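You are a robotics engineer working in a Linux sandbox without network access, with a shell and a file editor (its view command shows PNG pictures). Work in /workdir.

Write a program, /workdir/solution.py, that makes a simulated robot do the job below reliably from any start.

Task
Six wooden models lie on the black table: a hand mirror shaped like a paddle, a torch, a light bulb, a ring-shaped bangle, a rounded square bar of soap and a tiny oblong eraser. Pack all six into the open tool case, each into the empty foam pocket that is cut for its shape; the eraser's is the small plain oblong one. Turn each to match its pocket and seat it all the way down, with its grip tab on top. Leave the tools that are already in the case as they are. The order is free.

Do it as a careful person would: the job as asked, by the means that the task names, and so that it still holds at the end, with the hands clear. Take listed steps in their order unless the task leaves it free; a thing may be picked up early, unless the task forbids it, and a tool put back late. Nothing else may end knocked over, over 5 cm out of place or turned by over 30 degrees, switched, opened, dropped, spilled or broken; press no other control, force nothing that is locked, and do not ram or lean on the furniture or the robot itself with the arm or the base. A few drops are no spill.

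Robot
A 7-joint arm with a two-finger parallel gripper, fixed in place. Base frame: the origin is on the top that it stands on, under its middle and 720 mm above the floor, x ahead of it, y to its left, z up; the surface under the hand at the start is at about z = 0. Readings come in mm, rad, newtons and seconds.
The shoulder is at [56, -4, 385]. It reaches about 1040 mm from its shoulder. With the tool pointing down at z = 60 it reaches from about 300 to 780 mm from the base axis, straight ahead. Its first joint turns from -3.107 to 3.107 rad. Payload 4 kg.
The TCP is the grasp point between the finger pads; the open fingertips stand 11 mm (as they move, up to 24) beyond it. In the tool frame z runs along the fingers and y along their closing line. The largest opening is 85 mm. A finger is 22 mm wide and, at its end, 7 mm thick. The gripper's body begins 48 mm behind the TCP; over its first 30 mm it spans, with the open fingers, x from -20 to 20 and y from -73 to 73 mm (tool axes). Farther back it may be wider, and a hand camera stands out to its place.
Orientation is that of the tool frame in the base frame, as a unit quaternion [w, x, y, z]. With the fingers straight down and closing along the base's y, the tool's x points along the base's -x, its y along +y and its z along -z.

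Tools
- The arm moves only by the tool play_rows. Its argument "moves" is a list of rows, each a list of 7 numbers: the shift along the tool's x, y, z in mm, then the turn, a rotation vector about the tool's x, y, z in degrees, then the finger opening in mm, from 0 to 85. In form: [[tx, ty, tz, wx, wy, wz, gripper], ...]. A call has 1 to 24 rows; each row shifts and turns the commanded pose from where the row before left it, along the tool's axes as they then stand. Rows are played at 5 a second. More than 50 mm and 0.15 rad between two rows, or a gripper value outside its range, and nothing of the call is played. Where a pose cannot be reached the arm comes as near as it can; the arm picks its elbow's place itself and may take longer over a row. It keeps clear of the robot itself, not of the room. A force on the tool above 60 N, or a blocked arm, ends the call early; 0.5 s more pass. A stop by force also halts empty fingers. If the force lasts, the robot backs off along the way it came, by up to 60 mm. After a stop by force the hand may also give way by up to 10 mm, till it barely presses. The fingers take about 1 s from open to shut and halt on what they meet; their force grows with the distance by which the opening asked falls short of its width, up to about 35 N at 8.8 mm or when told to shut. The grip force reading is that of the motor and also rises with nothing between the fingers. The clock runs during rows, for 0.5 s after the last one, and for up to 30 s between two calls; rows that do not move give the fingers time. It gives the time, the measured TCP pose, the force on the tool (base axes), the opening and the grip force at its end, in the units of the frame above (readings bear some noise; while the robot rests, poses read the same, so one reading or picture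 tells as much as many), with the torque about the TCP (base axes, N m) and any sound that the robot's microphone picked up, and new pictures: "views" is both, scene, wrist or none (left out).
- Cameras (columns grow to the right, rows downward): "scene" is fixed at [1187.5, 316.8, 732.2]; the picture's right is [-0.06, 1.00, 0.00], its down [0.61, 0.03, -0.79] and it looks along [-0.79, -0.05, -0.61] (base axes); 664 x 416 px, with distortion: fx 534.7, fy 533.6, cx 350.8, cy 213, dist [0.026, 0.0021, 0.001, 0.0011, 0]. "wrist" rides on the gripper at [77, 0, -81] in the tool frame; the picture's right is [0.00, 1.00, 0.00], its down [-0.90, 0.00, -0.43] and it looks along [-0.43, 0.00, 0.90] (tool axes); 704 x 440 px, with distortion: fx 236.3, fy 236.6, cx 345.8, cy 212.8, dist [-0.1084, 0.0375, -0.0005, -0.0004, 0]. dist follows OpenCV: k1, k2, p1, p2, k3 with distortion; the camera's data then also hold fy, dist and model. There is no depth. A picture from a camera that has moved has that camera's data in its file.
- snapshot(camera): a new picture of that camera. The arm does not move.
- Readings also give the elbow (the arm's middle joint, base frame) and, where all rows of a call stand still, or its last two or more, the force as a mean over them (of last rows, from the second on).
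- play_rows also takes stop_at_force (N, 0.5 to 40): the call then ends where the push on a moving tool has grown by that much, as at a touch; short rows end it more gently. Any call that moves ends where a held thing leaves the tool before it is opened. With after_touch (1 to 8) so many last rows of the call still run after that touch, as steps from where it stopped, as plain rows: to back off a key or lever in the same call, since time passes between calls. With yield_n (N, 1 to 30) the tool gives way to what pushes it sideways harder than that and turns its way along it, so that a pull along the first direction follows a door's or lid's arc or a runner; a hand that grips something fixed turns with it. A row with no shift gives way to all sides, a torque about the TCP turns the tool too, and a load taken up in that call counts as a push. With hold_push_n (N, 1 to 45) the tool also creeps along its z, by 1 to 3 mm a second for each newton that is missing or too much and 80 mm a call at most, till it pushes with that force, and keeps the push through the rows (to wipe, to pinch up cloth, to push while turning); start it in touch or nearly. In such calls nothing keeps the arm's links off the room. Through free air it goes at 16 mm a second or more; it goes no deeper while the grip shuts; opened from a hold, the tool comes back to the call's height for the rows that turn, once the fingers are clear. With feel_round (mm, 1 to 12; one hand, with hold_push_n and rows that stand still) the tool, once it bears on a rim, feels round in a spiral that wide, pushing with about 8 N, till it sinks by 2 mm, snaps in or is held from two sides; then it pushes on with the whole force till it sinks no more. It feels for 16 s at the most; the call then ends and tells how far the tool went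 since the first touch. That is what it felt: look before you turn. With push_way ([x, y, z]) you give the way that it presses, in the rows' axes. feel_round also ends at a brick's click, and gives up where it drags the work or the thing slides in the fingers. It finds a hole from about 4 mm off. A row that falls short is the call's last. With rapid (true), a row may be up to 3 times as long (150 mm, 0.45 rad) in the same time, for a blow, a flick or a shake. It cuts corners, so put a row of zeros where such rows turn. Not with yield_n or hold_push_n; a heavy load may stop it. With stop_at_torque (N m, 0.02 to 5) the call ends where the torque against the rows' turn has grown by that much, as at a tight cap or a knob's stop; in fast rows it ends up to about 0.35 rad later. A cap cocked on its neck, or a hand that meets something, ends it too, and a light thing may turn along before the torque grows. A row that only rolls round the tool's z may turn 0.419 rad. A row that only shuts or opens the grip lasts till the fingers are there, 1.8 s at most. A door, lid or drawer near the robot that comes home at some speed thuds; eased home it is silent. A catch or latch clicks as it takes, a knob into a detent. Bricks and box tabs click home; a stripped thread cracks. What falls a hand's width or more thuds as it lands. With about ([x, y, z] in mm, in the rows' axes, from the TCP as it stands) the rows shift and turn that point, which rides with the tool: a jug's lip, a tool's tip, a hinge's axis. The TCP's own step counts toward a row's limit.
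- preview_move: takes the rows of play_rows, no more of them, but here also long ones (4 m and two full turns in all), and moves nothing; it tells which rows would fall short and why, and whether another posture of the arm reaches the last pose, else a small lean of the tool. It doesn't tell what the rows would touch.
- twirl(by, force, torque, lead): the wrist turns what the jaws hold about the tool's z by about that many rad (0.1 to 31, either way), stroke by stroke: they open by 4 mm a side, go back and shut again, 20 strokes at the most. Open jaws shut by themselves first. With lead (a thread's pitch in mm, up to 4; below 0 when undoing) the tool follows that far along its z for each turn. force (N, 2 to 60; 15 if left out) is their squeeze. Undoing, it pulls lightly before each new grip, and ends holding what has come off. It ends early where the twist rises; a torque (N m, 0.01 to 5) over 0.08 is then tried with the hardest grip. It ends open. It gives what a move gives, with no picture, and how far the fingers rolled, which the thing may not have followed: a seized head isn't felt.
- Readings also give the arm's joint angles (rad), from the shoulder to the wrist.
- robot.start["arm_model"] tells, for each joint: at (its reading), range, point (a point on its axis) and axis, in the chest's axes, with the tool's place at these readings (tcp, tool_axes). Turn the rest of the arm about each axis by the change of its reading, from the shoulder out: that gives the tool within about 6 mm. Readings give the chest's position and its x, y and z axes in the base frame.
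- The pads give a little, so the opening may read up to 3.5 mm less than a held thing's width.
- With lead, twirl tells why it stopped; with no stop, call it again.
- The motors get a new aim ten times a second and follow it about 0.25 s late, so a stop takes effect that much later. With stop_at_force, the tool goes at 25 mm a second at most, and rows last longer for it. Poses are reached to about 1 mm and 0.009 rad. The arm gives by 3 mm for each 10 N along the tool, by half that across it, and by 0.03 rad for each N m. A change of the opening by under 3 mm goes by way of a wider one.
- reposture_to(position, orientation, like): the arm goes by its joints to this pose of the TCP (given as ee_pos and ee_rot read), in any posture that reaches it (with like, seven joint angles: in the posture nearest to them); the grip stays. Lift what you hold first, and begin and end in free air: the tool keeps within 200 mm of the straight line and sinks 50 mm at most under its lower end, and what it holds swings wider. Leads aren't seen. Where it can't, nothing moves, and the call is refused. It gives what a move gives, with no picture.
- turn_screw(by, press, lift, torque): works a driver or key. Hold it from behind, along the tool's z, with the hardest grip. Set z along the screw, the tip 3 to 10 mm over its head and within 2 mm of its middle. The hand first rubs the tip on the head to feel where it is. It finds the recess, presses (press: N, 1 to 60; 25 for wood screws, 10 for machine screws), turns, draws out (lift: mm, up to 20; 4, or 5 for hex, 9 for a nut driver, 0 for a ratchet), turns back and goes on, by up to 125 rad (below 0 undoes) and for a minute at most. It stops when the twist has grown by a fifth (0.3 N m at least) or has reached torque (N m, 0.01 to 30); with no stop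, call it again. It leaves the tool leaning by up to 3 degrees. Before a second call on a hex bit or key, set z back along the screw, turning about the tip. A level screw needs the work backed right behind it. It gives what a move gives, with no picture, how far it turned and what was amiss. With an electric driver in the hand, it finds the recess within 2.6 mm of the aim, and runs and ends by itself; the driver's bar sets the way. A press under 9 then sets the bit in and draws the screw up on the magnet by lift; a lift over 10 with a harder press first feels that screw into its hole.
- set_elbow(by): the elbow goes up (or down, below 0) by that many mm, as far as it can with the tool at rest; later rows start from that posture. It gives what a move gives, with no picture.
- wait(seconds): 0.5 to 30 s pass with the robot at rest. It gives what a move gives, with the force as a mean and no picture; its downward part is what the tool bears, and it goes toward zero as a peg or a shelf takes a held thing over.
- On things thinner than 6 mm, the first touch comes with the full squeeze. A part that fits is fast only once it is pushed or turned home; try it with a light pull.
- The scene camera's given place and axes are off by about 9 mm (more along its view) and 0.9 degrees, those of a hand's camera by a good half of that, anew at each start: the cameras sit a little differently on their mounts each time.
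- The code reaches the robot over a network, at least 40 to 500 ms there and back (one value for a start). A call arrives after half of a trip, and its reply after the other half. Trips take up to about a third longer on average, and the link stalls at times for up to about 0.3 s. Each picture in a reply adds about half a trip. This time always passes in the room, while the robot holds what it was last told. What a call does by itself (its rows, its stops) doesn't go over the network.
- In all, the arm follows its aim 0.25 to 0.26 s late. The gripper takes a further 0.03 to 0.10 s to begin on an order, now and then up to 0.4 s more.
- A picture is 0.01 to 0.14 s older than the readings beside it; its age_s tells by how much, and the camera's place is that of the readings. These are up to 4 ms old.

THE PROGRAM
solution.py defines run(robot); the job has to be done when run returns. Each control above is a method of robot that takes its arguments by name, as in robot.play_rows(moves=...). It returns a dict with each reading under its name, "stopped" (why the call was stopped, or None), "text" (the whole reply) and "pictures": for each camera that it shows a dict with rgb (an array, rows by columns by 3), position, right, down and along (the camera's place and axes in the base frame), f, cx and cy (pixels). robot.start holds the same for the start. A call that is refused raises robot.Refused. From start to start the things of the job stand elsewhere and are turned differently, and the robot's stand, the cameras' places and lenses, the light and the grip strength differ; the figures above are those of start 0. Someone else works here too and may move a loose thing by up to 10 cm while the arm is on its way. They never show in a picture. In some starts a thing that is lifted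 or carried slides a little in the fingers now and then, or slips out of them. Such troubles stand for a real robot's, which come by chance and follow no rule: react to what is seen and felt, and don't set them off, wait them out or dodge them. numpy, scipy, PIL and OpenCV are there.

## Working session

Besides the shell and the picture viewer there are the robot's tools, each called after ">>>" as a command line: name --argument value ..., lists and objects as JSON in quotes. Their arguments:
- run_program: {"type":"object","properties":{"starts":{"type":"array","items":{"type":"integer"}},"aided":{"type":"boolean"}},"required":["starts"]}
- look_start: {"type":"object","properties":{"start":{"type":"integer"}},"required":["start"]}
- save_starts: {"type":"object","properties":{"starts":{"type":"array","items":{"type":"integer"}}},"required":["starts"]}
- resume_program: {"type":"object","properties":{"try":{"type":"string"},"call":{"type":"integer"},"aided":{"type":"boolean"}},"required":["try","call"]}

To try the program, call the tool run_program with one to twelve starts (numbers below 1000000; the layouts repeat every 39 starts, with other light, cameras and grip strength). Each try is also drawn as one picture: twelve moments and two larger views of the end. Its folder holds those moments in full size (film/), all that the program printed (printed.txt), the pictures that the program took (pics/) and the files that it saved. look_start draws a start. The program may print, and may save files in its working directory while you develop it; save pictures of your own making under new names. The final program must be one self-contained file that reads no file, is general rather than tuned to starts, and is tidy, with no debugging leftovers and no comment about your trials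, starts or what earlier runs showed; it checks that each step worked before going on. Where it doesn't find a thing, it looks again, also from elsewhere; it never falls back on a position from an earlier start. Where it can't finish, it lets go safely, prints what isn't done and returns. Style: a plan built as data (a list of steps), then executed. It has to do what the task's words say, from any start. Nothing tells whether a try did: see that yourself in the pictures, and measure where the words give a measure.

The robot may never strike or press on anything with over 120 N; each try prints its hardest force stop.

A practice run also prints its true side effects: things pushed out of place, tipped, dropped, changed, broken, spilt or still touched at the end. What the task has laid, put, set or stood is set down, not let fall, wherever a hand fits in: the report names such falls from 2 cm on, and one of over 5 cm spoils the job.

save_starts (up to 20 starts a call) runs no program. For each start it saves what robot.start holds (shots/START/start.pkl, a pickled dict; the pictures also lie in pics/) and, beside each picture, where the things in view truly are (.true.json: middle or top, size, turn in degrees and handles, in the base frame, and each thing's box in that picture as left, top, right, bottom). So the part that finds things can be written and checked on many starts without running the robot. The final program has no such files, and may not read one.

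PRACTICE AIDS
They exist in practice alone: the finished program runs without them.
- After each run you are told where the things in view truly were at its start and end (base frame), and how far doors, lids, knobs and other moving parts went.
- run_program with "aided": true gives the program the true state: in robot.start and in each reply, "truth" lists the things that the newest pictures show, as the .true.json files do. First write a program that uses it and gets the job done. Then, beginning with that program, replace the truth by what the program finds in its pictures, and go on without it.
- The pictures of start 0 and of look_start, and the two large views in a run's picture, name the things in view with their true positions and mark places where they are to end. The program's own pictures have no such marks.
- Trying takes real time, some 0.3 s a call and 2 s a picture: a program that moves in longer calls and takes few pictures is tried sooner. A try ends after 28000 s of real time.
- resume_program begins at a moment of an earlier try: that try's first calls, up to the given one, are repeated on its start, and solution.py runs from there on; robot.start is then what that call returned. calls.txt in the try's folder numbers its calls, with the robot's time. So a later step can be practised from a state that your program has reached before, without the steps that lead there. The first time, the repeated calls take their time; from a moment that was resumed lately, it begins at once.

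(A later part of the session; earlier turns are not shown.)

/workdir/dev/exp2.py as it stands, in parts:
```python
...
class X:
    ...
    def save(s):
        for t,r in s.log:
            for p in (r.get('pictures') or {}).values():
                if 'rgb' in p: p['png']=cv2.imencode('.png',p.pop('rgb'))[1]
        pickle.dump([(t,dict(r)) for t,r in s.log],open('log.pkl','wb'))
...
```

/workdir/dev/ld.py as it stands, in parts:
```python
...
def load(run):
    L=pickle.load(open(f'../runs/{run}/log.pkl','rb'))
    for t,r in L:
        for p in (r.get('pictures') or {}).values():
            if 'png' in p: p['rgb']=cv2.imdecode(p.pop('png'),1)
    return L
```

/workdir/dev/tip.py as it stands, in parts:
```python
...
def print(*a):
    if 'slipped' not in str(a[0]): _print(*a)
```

```bash
cd /workdir; ls runs/026_start31/pics/*.png | xargs -n1 basename | tr '\n' ' '; ls shots | tr '\n' ' '; cat dev/src/d_arm.py | sed -n 1,243p
```

```text
000_scene.png 000_wrist.png 001_wrist.png 002_scene.png 006_wrist.png 013_wrist.png 015_wrist.png 019_wrist.png 023_wrist.png 027_wrist.png 033_wrist.png 040_wrist.png 044_wrist.png 048_wrist.png 052_wrist.png 059_wrist.png 067_wrist.png 071_wrist.png 075_wrist.png 079_wrist.png 088_wrist.png 092_wrist.png 100_wrist.png 102_wrist.png 110_wrist.png 114_wrist.png 117_wrist.png 122_wrist.png 127_wrist.png 131_wrist.png 136_wrist.png 138_wrist.png 146_wrist.png 150_wrist.png 155_wrist.png 158_wrist.png 162_wrist.png 166_wrist.png 169_wrist.png 172_wrist.png 177_wrist.png 184_wrist.png 191_wrist.png 205_wrist.png 209_wrist.png 212_wrist.png 227_wrist.png 234_wrist.png 241_wrist.png 243_wrist.png 246_wrist.png 249_wrist.png 252_wrist.png 254_wrist.png 257_wrist.png 260_wrist.png 264_wrist.png 267_wrist.png 281_wrist.png 287_wrist.png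 291_wrist.png 293_wrist.png 297_wrist.png 299_wrist.png 305_wrist.png 310_wrist.png 317_wrist.png 320_wrist.png 323_wrist.png 328_wrist.png 331_wrist.png 336_wrist.png 343_wrist.png 357_wrist.png 359_wrist.png 366_wrist.png 379_wrist.png 384_wrist.png 389_wrist.png 392_wrist.png 396_wrist.png 398_wrist.png 403_wrist.png 406_wrist.png 410_wrist.png 414_wrist.png 419_wrist.png 422_wrist.png 433_wrist.png 438_wrist.png 442_wrist.png 445_wrist.png 448_wrist.png 451_wrist.png 454_wrist.png 456_wrist.png 461_wrist.png 465_wrist.png 480_wrist.png 483_wrist.png 490_wrist.png 492_wrist.png 496_wrist.png 499_wrist.png 504_wrist.png 508_wrist.png 520_wrist.png 525_wrist.png 528_wrist.png 531_wrist.png 534_wrist.png 536_wrist.png 541_wrist.png 544_wrist.png 546_wrist.png 550_wrist.png 556_wrist.png 561_wrist.png 569_wrist.png 572_wrist.png 577_wrist.png 583_wrist.png 587_wrist.png 589_wrist.png 592_wrist.png 596_wrist.png 601_wrist.png 605_wrist.png 607_wrist.png 614_wrist.png 617_wrist.png 620_wrist.png 623_wrist.png 627_wrist.png 631_wrist.png 635_wrist.png 637_wrist.png 645_wrist.png 648_wrist.png 651_wrist.png 654_wrist.png 658_wrist.png 662_wrist.png 666_wrist.png 668_wrist.png 670_wrist.png 677_wrist.png 680_wrist.png 682_wrist.png 685_wrist.png 688_wrist.png 692_wrist.png 694_wrist.png 698_wrist.png 701_wrist.png 706_wrist.png 712_wrist.png 724_wrist.png 729_wrist.png 732_wrist.png 743_wrist.png 748_wrist.png 751_wrist.png 754_wrist.png 757_wrist.png 760_wrist.png 765_wrist.png 771_wrist.png 775_wrist.png 781_wrist.png 785_wrist.png 787_wrist.png 791_wrist.png 793_wrist.png 797_wrist.png 799_wrist.png 805_wrist.png 807_wrist.png 809_wrist.png 814_wrist.png 816_wrist.png 824_wrist.png 827_wrist.png 831_wrist.png 0 1 10 100 101 102 104 11 118 12 13 133 14 141 15 157 16 17 172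 18 180 19 196 2 20 21 211 219 22 23 24 25 26 27 3 31 4 5 6 7 70 79 8 82 85 88 9 90 94 99 
# ------------------------------------------------------------------------ kinematics and room

STAND = ((-135, -150, -50), (108, 210, 88))
POST = ((-80, 155, 0), (-80, 155, 1500), 38)
COLUMN = ((60, 0, 0), (60, 0, 385), 60)

# The workplace, in the case's frame.
TABLE = ((-650, -300), (400, 990))
CASE_BODY = ((-330, -236, 48), (354, 272, 222))
CASE_BOXES = [
    ((-330, -236, 48), (354, 272, FOAM_TOP)),
    ((-330, 254, 48), (354, 272, 222)),         # walls
    ((-330, -236, 48), (-314, 272, 222)),
    ((340, -236, 48), (354, 272, 222)),
    ((-330, -400, 215), (354, -236, 780)),      # lid
    ((-192, 265, 130), (-142, 284, 215)),       # latches
    ((168, 265, 130), (218, 284, 215)),
    ((-335, -236, -50), (-290, 275, 50)),       # trestles
    ((314, -236, -50), (359, 275, 50)),
    ((-140, 76, 200), (-80, 88, 231)),          # tabs of the packed tools
    ((-199, -74, 200), (-187, -14, 234)),
    ((-92, 149, 200), (-36, 161, 233)),
    ((193, -88, 200), (205, -26, 234)),
    ((241, -18, 200), (253, 38, 234)),
    ((400, -190, -50), (750, 845, 338)),        # shelf beyond the case
    ((440, -190, 338), (750, 845, 520)),        # things on the shelf
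    ((-380, 975, -50), (750, 1000, 520)),       # glass screen
]
CASE_STAYS = [((x, -27, 215), (x, -275, 410), 12) for x in (-311, 336)]

# Gripper body, camera and wrist as balls (x, y, z, radius) in the tool's frame, with 4 mm to spare.
HAND_BALLS = np.array(
    [(0, y, -62, 25) for y in (-50, -25, 0, 25, 50)] + [(0, -50, -42, 25), (0, 50, -42, 25)]
    + [(0, 0, -95, 44), (0, 0, -125, 48), (0, 0, -160, 50), (0, 0, -195, 50), (0, 0, -230, 52),
       (0, 0, -265, 56), (-45, 0, -88, 32), (-45, 0, -112, 32), (85, 0, -98, 28),
       (58, 0, -120, 22), (60, -28, -160, 29), (60, 28, -160, 29), (60, 0, -160, 29)], float)


@dataclass
class Load:
    """A model in the fingers."""
    shape: Shape
    hold: np.ndarray            # the tool's pose in the model's frame, as last seen
    settled: np.ndarray = None  # the same when it was gripped or last slid

    @property
    def points(self):
        return apply(inverse(self.hold), self.shape.cloud)


def hand_balls(gap, load=None):
    """The whole hand as balls, with the points of what it holds."""
    tip = fingertip(gap)
    finger = np.array([(x, gap / 2 + 4, tip - back, 4) for x in (-7, 7) for back in (4, 18, 32)]
                      + [(0, gap / 2 + 16, tip - 48, 18), (0, min(gap / 2 + 16, 50), -42, 25)])
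    held = [np.pad(load.points, ((0, 0), (0, 1)))] if load else []
    return np.vstack([HAND_BALLS, finger, finger * (1, -1, 1, 1), *held])


class Room:
    """Where the case and the models are, and how far points lie from all that must not be hit."""

    def __init__(self, case, models=(), doubt=0):
        self.case, self.models = case, dict(models)
        self.doubt = doubt      # how far the case may be from where it is thought to be

    @property
    def table(self):
        """The case's frame, set level on the table."""
        return flat_pose(*self.case[:2, 3], yaw_of(self.case))

    def without(self, *shapes):
        return Room(self.case, {shape: frame for shape, frame in self.models.items() if shape not in shapes})

    def move_case(self, case):
        """Gives the case a new pose; what lies in it goes along."""
        motion, self.case = case @ inverse(self.case), case
        self.models.update({shape: motion @ frame for shape, frame in self.models.items() if frame[2, 3] > 100})

    def from_things(self, points):
        local = apply(inverse(self.case), points)
        return np.min([box_distance(points, *STAND), rod_distance(points, *POST)]
                      + [box_distance(local, *box) - self.doubt for box in CASE_BOXES]
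                      + [rod_distance(local, *rod) - self.doubt for rod in CASE_STAYS]
                      + [shape.distance(apply(inverse(frame), points)) for shape, frame in self.models.items()],
                      axis=0)

    def from_edges(self, points):
        """How far points lie inside the table's open edges."""
        local = apply(inverse(self.table), points)
        return np.minimum(local[..., 0] - TABLE[0][0], TABLE[1][1] - local[..., 1])

    def clearance(self, tools, balls):
        """For each tool pose, the least distance of the balls from the things, table and column."""
        points = carry(tools, balls[:, :3])
        distances = np.min([self.from_things(points), points[..., 2], rod_distance(points, *COLUMN)], axis=0)
        return (distances - balls[:, 3]).min(1)

    def hides(self, eye, points):
        """Which points are hidden from an eye: on the table by the case or stand, in a pocket by the foam."""
        behind = False
        for frame, box in ((np.eye(4), STAND), (inverse(self.case), CASE_BODY)):
            origin, ends = apply(frame, eye), apply(frame, points)
            rays = ends - origin + 1e-9
            crossings = [(np.array(corner) - origin) / rays for corner in box]
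            enters, leaves = np.minimum(*crossings).max(-1), np.maximum(*crossings).min(-1)
            behind = behind | (enters < leaves) & (enters < 1) & (leaves > 0)
        on_foam = origin + rays * (FOAM_TOP - origin[..., 2:]) / rays[..., 2:]
        cells = np.clip(np.round(on_foam) + 300, 0, 599).astype(int)
        sunk = (ends[..., 2] < FOAM_TOP - 2) & (pocket_map()[cells[..., 1], cells[..., 0]] == 0)
        return behind & ((box_distance(ends, *CASE_BODY) > 0) | sunk)

    def level_under(self, point):
        """The height of the foam or of the table, whichever lies under a point."""
        x, y, _ = apply(inverse(self.case), point)
        in_case = point[2] > 100 and box_distance(np.array([x, y, 100]), *CASE_BODY) < 0
        return apply(self.case, (x, y, FOAM_TOP))[2] if in_case else 0

    def is_seated(self, shape):
        """Whether a model was last seen all the way down in its pocket, tab on top."""
        if shape not in self.models:
            return False
        frame = inverse(self.case) @ self.models[shape]
        spine = [*(shape.corners[[shape.corners[:, 0].argmin(), shape.corners[:, 0].argmax()]] * (1, 0, 1)),
                 shape.tab[:3, 3]]
        points = shape.corners if shape.axle is None else spine
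        sunk = np.abs(apply(frame, points) - apply(shape.seat, points))[:, 2].max() < 6.5
        placed = any(np.less(difference(frame, seat), (7.5, 0.17)).all() for seat in shape.seats)
        return sunk and placed and tilt_of(frame) < 0.15

    def is_covered(self, shape):
        """Whether a stray model lies over this model's pocket."""
        rim = apply(self.case, foam_edges([pocket_outline(shape)], None)[0] + (0, 0, 5))
        return any(other.distance(apply(inverse(frame), rim)).min() < 0 for other, frame in self.models.items()
                   if other is not shape and not self.is_seated(other))


@cache
def pocket_map():
    """The six pockets, at one cell a mm, with the case's origin in the middle."""
    cells = np.zeros((600, 600), np.uint8)
    for shape in SHAPES:
        fill(cells, pocket_outline(shape) + 300)
    return cells


def axis_turns(axis, angles):
    cross = np.cross(np.eye(3), axis)
    angles = np.asarray(angles)[:, None, None]
    return np.eye(3) + np.sin(angles) * cross + (1 - np.cos(angles)) * (cross @ cross)


class Kinematics:
    """The arm's geometry; every method works on many postures at once."""

    SWIVELS = (0, 0.35, -0.35, 0.7, -0.7, 1.1, -1.1)
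    LINK_RADII = np.array([60, 52, 52, 60, 72, 58, 48, 48, 54, 62])
    POST_ROOM = np.array([118, 95, 95, 95, 95, 95])     # that the robot keeps between forearm and post

    def __init__(self, start):
        model = start["arm_model"]
        chest = pose(start["chest position"], np.array(start["chest axes"]).T)
        self.zero = np.array(model["at"])
        self.low, self.high = np.array(model["range"]).T
        self.low[3] = max(self.low[3], 0.2)     # an arm that is stretched out follows rows badly
        self.points = apply(chest, model["point"])
        self.axes = unit(np.array(model["axis"]) @ chest[:3, :3].T)
        self.tool = chest @ pose(model["tcp"], np.array(model["tool_axes"]).T)
        tools, points, _ = self.forward(np.zeros((1, 7)))
        self.upright = tools[0, :3, :3]
        self.shoulder = np.array([*points[0, 0, :2], points[0, 1, 2]])
        self.upper, self.fore, self.hand = np.diff([*points[0, 1::2, 2], tools[0, 2, 3]])

    def forward(self, joints):
        """Tool poses, and a point on each joint's axis with that axis."""
        turn, shift = np.tile(np.eye(3), (len(joints), 1, 1)), np.zeros((len(joints), 3))
        points, axes = [], []
        for point, axis, angles in zip(self.points, self.axes, (joints - self.zero).T):
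            points.append(shift + turn @ point)
            axes.append(turn @ axis)
            turn = turn @ axis_turns(axis, angles)
            shift = points[-1] - turn @ point
        frames = np.tile(np.eye(4), (len(joints), 1, 1))
        frames[:, :3, :3], frames[:, :3, 3] = turn, shift
        return frames @ self.tool, np.stack(points, 1), np.stack(axes, 1)

    def follow(self, joints, targets, rounds=6):
        """The nearby postures that reach the targets, and whether they do."""
        for count in range(rounds + 1):
            tools, points, axes = self.forward(joints)
            twist = 0.5 * np.cross(tools[:, :3, :3], targets[..., :3, :3], axis=-2).sum(-1)
            error = np.hstack([targets[..., :3, 3] - tools[:, :3, 3], 300 * twist])
            if count == rounds:
                return joints, length(error) < 1
            rates = np.concatenate([np.cross(axes, tools[:, None, :3, 3] - points), 300 * axes], 2)
            gram = rates.transpose(0, 2, 1) @ rates + 25 * np.eye(6)
            step = (rates @ np.linalg.solve(gram, error[..., None]))[..., 0]
            joints = joints + step / np.maximum(1, np.abs(step).max(1, keepdims=True) / 0.5)

    def postures(self, targets):
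        """Elbow-up postures for the targets, and the index of the target that each reaches."""
        index = np.repeat(np.arange(len(targets)), 2 * len(self.SWIVELS))
        q3, flip = np.tile(list(itertools.product(self.SWIVELS, (1, -1))), (len(targets), 1)).T
        goals = np.asarray(targets)[index]
        wrist = goals[:, :3, 3] - self.hand * goals[:, :3, 2] - self.shoulder
        bend = (length(wrist) ** 2 - self.upper ** 2 - self.fore ** 2) / (2 * self.upper * self.fore)
        q4 = np.arccos(np.clip(bend, -1, 1))
        ahead, aside = self.fore * np.sin(q4) * np.array([np.cos(q3), -np.sin(q3)])
        reach = np.sqrt(np.maximum(length(wrist[:, :2]) ** 2 - aside ** 2, 1))
        q2 = np.arctan2(reach, wrist[:, 2]) - np.arctan2(ahead, self.upper + self.fore * np.cos(q4))
        q1 = np.arctan2(wrist[:, 1], wrist[:, 0]) - np.arctan2(aside, reach)
        _, y, z = np.eye(3)
        forearm = axis_turns(z, q1) @ axis_turns(y, q2) @ axis_turns(z, -q3) @ axis_turns(y, q4)
        rest = forearm.transpose(0, 2, 1) @ goals[:, :3, :3] @ self.upright.T
        q5 = -np.arctan2(flip * rest[:, 1, 2], flip * rest[:, 0, 2])
        q6 = flip * np.arccos(np.clip(rest[:, 2, 2], -1, 1))
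        q7 = -np.arctan2(flip * rest[:, 2, 1], -flip * rest[:, 2, 0])
        joints = np.stack([q1, q2, q3, q4, q5, q6, q7], 1)
        near = (bend < 1) & (self.slack(joints) > -0.05)
        joints, good = self.follow(joints[near], goals[near], 4)
        good &= self.slack(joints) > 0.03
        return joints[good], index[near][good]

    def slack(self, joints):
        """How far the nearest joint is from its end."""
        return np.minimum(joints - self.low, self.high - joints).min(-1)

    def strain(self, joints):
        """A cost that grows near the joints' ends, near singular postures and with a swung elbow."""
        room = np.minimum(joints - self.low, self.high - joints)
        return (8 * (np.maximum(0.5 - room, 0) ** 2).sum(1) + 0.3 * joints[:, 2] ** 2
                + 8 * np.maximum(0.4 - np.abs(joints[:, 5]), 0) ** 2)

    def link_clearance(self, joints, room):
        """The least distance of the upper arm, forearm and wrist from the room."""
        _, points, _ = self.forward(joints)
        shares = np.linspace(0.2, 1, 5)[:, None]
        links = np.concatenate([points[:, [a]] + shares * (points[:, [a + 2]] - points[:, [a]])
                                for a in (1, 3)], 1)
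        clearance = (np.minimum(room.from_things(links), links[..., 2]) - self.LINK_RADII).min(1)
        return np.minimum(clearance, (rod_distance(links[:, 4:], *POST) - self.POST_ROOM).min(1))
```

```bash
cd /workdir; cat shots/31/pics/000_scene.true.json | python -c "
import json,sys
d=json.load(sys.stdin)
for t in (d if isinstance(d,list) else d.get('things',d)): print(t)
"; python - <<'E'
from PIL import Image
import glob
fs=sorted(glob.glob('/workdir/runs/026_start31/pics/*wrist.png'))
sel=[f for f in fs if 140<int(f.split('/')[-1][:3])<215]
print(sel)
W,H=528,330
im=Image.new('RGB',(W*3,H*4))
for k,f in enumerate(sel[:12]):
    im.paste(Image.open(f).resize((W,H)),(k%3*W,k//3*H))
im.save('/tmp/m1.png')
E
```

```text
{'name': 'wooden hand mirror', 'centre': [430.0, 17.0, 68.0], 'size': [260.0, 104.0, 36.0], 'yaw': 80.0, 'tilt': 0, 'foot_top_z': [49.0, 87.0], 'box': [380, 238, 426, 278]}
{'name': 'mirror pocket', 'top': [500.0, -352.0, 200.0], 'size': [266.0, 110.0], 'yaw': 0.0}
{'name': 'wooden bangle', 'centre': [157.0, 353.0, 16.0], 'size': [67.0, 79.0, 32.0], 'yaw': -146.0, 'tilt': 0, 'foot_top_z': [0.0, 32.0], 'box': [429, 152, 453, 176]}
{'name': 'bangle pocket', 'top': [492.0, -257.0, 203.0], 'size': [74.0, 85.0], 'yaw': 60.0}
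{'name': 'wooden eraser', 'centre': [268.0, 503.0, 16.0], 'size': [40.0, 24.0, 31.0], 'yaw': 137.0, 'tilt': 0, 'foot_top_z': [0.0, 31.0], 'box': [497, 172, 508, 186]}
{'name': 'eraser pocket', 'top': [410.0, -302.0, 202.0], 'size': [46.0, 30.0], 'yaw': -90.0}
{'name': 'wooden soap bar', 'centre': [411.0, 480.0, 20.0], 'size': [62.0, 62.0, 39.0], 'yaw': -151.0, 'tilt': 0, 'foot_top_z': [0.0, 39.0], 'box': [508, 205, 535, 229]}
{'name': 'soap pocket', 'top': [586.0, -256.0, 200.0], 'size': [68.0, 68.0], 'yaw': -90.0}
{'name': 'wooden light bulb', 'centre': [280.0, 288.0, 38.0], 'size': [88.0, 56.0, 77.0], 'yaw': 168.0, 'tilt': 2, 'foot_top_z': [-1.0, 78.0], 'box': [432, 185, 452, 211]}
{'name': 'bulb pocket', 'top': [578.0, -175.0, 181.0], 'size': [96.0, 62.0], 'yaw': -128.0}
{'name': 'wooden torch', 'centre': [628.0, 194.0, 29.0], 'size': [200.0, 53.0, 58.0], 'yaw': 75.0, 'tilt': 0, 'foot_top_z': [0.0, 58.0], 'box': [427, 300, 514, 326]}
{'name': 'torch pocket', 'top': [648.0, -99.0, 192.0], 'size': [204.0, 59.0], 'yaw': -180.0}
{'name': 'large wooden spanner', 'centre': [393.0, -174.0, 222.0], 'size': [261.0, 67.0, 37.0], 'yaw': 1.0, 'tilt': 2, 'foot_top_z': [199.0, 245.0], 'box': [263, 194, 317, 292]}
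{'name': 'wooden screwdriver', 'centre': [380.0, -102.0, 217.0], 'size': [217.0, 41.0, 53.0], 'yaw': 179.0, 'tilt': 2, 'foot_top_z': [187.0, 247.0], 'box': [303, 191, 340, 268]}
{'name': 'wooden perfume bottle', 'centre': [314.0, -307.0, 215.0], 'size': [48.0, 94.0, 83.0], 'yaw': 27.0, 'tilt': 91, 'foot_top_z': [189.0, 241.0], 'box': [209, 208, 243, 247]}
{'name': 'near case latch', 'centre': [339.0, 21.0, 181.0], 'handles': [[340.0, 16.0, 154.0]], 'moves': 'turns', 'axis': [-1.0, 0.0, -0.03], 'pivot': [338.0, 19.0, 211.0], 'now': 176.0, 'shut_open': [0.0, 176.0], 'box': [357, 192, 365, 210]}
['/workdir/runs/026_start31/pics/146_wrist.png', '/workdir/runs/026_start31/pics/150_wrist.png', '/workdir/runs/026_start31/pics/155_wrist.png', '/workdir/runs/026_start31/pics/158_wrist.png', '/workdir/runs/026_start31/pics/162_wrist.png', '/workdir/runs/026_start31/pics/166_wrist.png', '/workdir/runs/026_start31/pics/169_wrist.png', '/workdir/runs/026_start31/pics/172_wrist.png', '/workdir/runs/026_start31/pics/177_wrist.png', '/workdir/runs/026_start31/pics/184_wrist.png', '/workdir/runs/026_start31/pics/191_wrist.png', '/workdir/runs/026_start31/pics/205_wrist.png', '/workdir/runs/026_start31/pics/209_wrist.png', '/workdir/runs/026_start31/pics/212_wrist.png']
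```

View /tmp/m1.png

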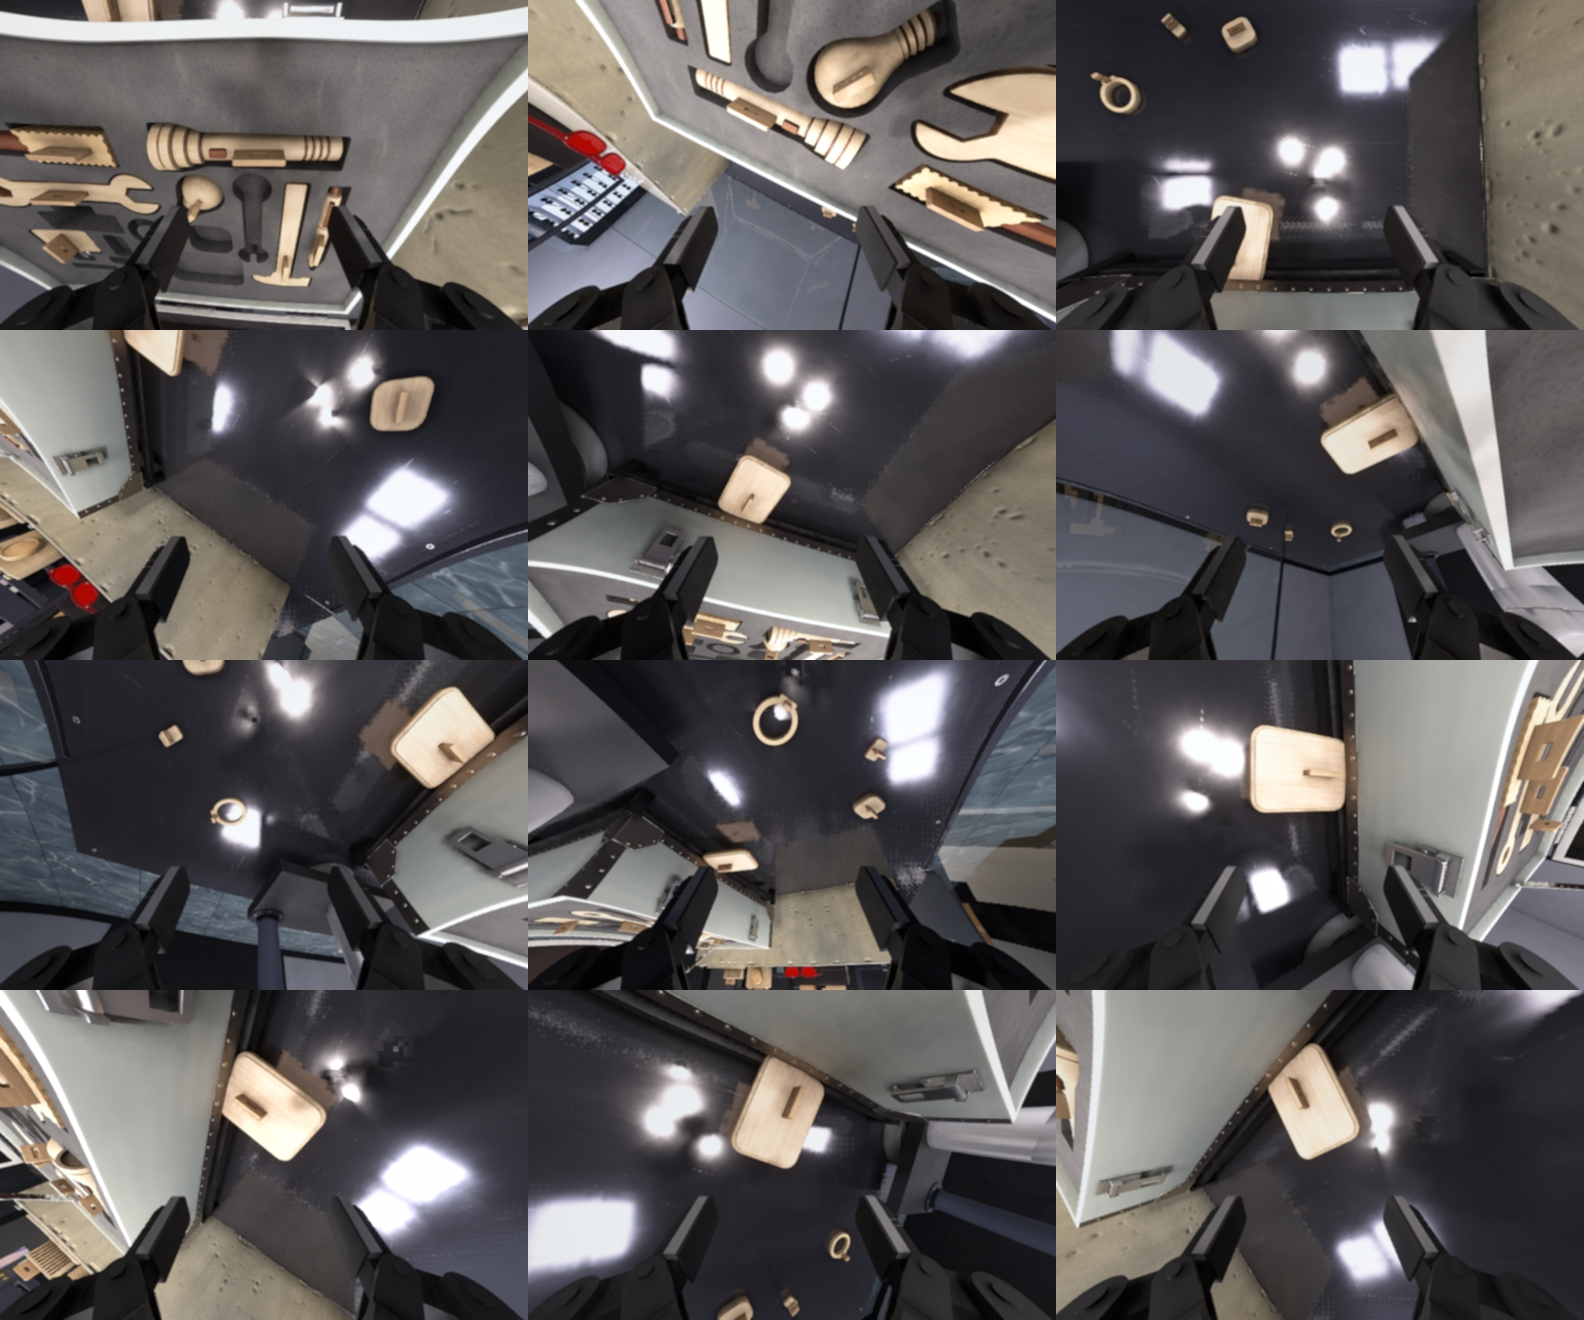

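```bash
cd /workdir; python - <<'E'
from PIL import Image, ImageDraw
import glob
fs=sorted(glob.glob('/workdir/runs/026_start31/pics/*wrist.png'))
sel=[f for f in fs if 215<int(f.split('/')[-1][:3])<780]
sel=[f for f in sel if not 595<int(f.split('/')[-1][:3])<700]
print(len(sel))
W,H=264,165
im=Image.new('RGB',(W*7,H*8))
sel=sel[::2]+[]
for k,f in enumerate(sel[:56]):
    t=Image.open(f).resize((W,H)); ImageDraw.Draw(t).text((2,2),f.split('/')[-1][:3],fill=(255,255,0))
    im.paste(t,(k%7*W,k//7*H))
im.save('/tmp/m1.png')
E
cat dev/wrap.py; cat dev/build.sh; cat dev/nt.sh; sed -n 1,60p dev/rp.py
```

```text
94


# ======================================================================= development wrapper
import pickle as _pickle, time as _time, traceback as _tb
_NAMES={'mirror':'wooden hand mirror','torch':'wooden torch','soap':'wooden soap bar','eraser':'wooden eraser','bulb':'wooden light bulb','bangle':'wooden bangle'}
_MID={'mirror':18,'torch':29,'soap':19.5,'eraser':15.5,'bulb':38,'bangle':16}
_LOG=[];_TXT=[]
def _note(*a): _TXT.append(f'[{len(_LOG)-1}] '+' '.join(map(str,a)))
def _r(v,n=1): return np.round(np.asarray(v,float),n).tolist()
def _err(A,B):
    D=inverse(B)@A;return _r(np.r_[D[:3,3],np.degrees(turn_vector(D))])
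def _truth(name):
    for _,_,r in _LOG[::-1]:
        if r.get('pictures'):
            return next((x for x in r.get('truth') or [] if x['name']==name),None)
def _vs(shape,F):
    t=_truth(_NAMES[shape.name]);c=apply(F,(0,0,_MID[shape.name]))
    if not t: return f'at {_r(c,0)} yaw {np.degrees(yaw_of(F)):.0f} tilt {np.degrees(tilt_of(F)):.1f}'
    return f"est-true {_r(c-t['centre'])} yaw {(np.degrees(yaw_of(F))-t['yaw']+45)%90-45:.1f} tilt {np.degrees(tilt_of(F)):.1f}/{t['tilt']} true {t['centre']} z {t['foot_top_z']}"
class _Rec:
    def __init__(s,robot): s._r=robot;s.start=robot.start;s.Refused=robot.Refused;s._keep('start',{},robot.start)
    def _keep(s,n,k,r):
        r=dict(r);r['pictures']={c:{**{a:b for a,b in p.items() if a!='rgb'},'png':cv2.imencode('.png',np.asarray(p['rgb']))[1]} for c,p in (r.get('pictures') or {}).items()}
        _LOG.append((n,k,r))
    def __getattr__(s,n):
        def f(**k):
            try: r=getattr(s._r,n)(**k)
            except s.Refused as e:
                _LOG.append((n,k,{'refused':str(e)}));_note('REFUSED',n,e);raise
            s._keep(n,k,r)
            for l in r['text'].split('\n'):
                if 'sound' in l or 'heard' in l: _note('SOUND',l)
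            if r.get('stopped'): _note('stopped',n,'touch' if 'as much as was asked' in r['stopped'] else r['stopped'],'F',r.get('wrist_force'),'gap',r.get('finger_gap'))
            if n=='reposture_to' and np.abs(np.subtract(r['joint angles'],k['like'])).max()>.15: _note('QERR',_r(np.subtract(r['joint angles'],k['like']),2))
            return r
        return f
def _spy(name,after=None):
    g=getattr(Job,name)
    def f(job,*a,**k):
        t=_time.process_time()
        try: out=g(job,*a,**k)
        except Setback as e: _note('SETBACK',name,e);raise
        except Exception: _note('BUG',_tb.format_exc());print('BUG',_tb.format_exc()[-400:]);raise
        if name not in('lift','release'): _note(name,a[0].name if a and isinstance(a[0],Shape) else '',f"t={job.arm.reading['time_s']:.0f} cpu={_time.process_time()-t:.1f}",after(job,*a) if after else '')
        return out
    f.__name__=name;setattr(Job,name,f);return f
def _case(job):
    t=_truth('mirror pocket')
    return (_err(job.room.case,flat_pose(*t['top'][:2],np.radians(t['yaw']))@flat_pose(6,96.8,0)) if t else _err(job.room.case,np.eye(4))),'mount',_err(job.arm.camera.mount,job.arm.given_mount)
def _model(job,sh): return _vs(sh,job.room.models[sh]) if sh in job.room.models else None
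def _grip(job,sh):
    t=job.transfer;g=t.grip;h=inverse(sh.tab)@g.hold
    return f"w={g.width:.0f} lean={np.degrees(np.arcsin(h[2,0])):.0f} twist={difference(g.hold,g.reach)[1]:.1f} esc={_r(t.escape[-1],0)} goal={_r(t.goal[:3,3],0)} tilt={np.degrees(tilt_of(t.goal)):.0f} ready={_r(t.ready)} hover={_r(t.hover)}"
_SP={'spot_case':_case,'measure_case':_case,'survey_table':lambda j:[s.name for s in j.missing()],'inspect':_model,'choose_grip':_grip,'approach':_model,
 'grasp':lambda j,s:(j.arm.gap,j.arm.reading['finger_force'],j.arm.reading['wrist_force']),
 'measure_load':lambda j:(_err(inverse(j.load.hold)@j.transfer.grip.hold@pose((0,0,16)),pose((0,0,16))),_vs(j.load.shape,j.arm.tool@inverse(j.load.hold)),j.arm.gap,_HELD[0]),
 'align':lambda j,s:(_case(j)[0],round(float(_LAST[0]),2)),'lower':lambda j,*s:(_err(j.arm.tool@inverse(j.load.hold),j.room.case@j.transfer.goal),j.arm.reading['wrist_force']),
 'confirm':lambda j,s:(_model(j,s),'seat',_err(j.room.models[s],j.room.case@j.transfer.goal),round(float(_LAST[0]),2)),'recover':None,'review':None,'lift':None,'release':None,'search':None}
_NEW={n:_spy(n,a) for n,a in _SP.items() if hasattr(Job,n)}
for _t in globals().get('PLAN',[]): _t.steps[:]=[_NEW.get(s.__name__,s) for s in _t.steps]
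_LAST=[0];_refine=refine
def refine(*a,**k):
    f=_refine(*a,**k);_LAST[0]=f.score;return f
_HELD=[0];_fit_held=fit_held_model
def fit_held_model(*a):
    f,s=_fit_held(*a);_HELD[0]=f'{f.score:.2f}/{f.seen:.1f}'+' SLID'*s;return f,s
_run=run
def run(robot):
    try: _run(_Rec(robot))
    except Exception: _note(_tb.format_exc());print(_tb.format_exc()[-600:])
    finally:
        _pickle.dump(_LOG,open('log.pkl','wb'));open('notes.txt','w').write('\n'.join(_TXT)+'\n')
#!/bin/bash
cd /workdir/dev; cat src/*.py > ../solution.py; [ "$1" = final ] || cat wrap.py $1 >> ../solution.py; cd ..; python -c "import solution"; rm -rf __pycache__; wc -l solution.py
#!/bin/bash
# nt.sh run [from to] : compact notes
awk -v a=${2:-0} -v b=${3:-99999} '{n=substr($1,2)+0; if(n>=a&&n<=b) print}' /workdir/runs/$1/notes.txt | grep -vE "recover|search .* cpu=0.0|align|stopped play_rows touch" | sed -E 's/t=[0-9]+ cpu=[0-3]\.[0-9] ?//; s/t=[0-9]+ cpu/cpu/; s/ready.*//; s/\.0\b//g; s/, / /g; s/measure_load/ml/; s/est-true //; s/twist=0 //; s/esc=\[0 0 45\] //; s/choose_grip/grip/' | cut -c1-150
from lib import *
import lib,re
S={s.name:s for s in SHAPES}
NAMES={'mirror':'wooden hand mirror','torch':'wooden torch','soap':'wooden soap bar','eraser':'wooden eraser','bulb':'wooden light bulb','bangle':'wooden bangle'}
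def log(run):
    L=pickle.load(open(f'../runs/{run}/log.pkl','rb'))
    for _,_,r in L:
        for p in (r.get('pictures') or {}).values(): p['rgb']=cv2.imdecode(p.pop('png'),1)
    return L
def notes(run): return [(int(m[1]),m[2]) for l in open(f'../runs/{run}/notes.txt') if (m:=re.match(r'\[(\d+)\] (.*)',l))]
def eps(name=None,files=None):
    E=[e for f in files or sorted(glob.glob('ep?.pkl')) for e in pickle.load(open(f,'rb')) if name in (None,e['shape'])]
    for e in E:
        e['shape']=S[e['shape']]
        for v in e['tv']+[h[1] for h in e['hand']]: v.rgb=np.float32(v.rgb);v.develop()
    return E
```

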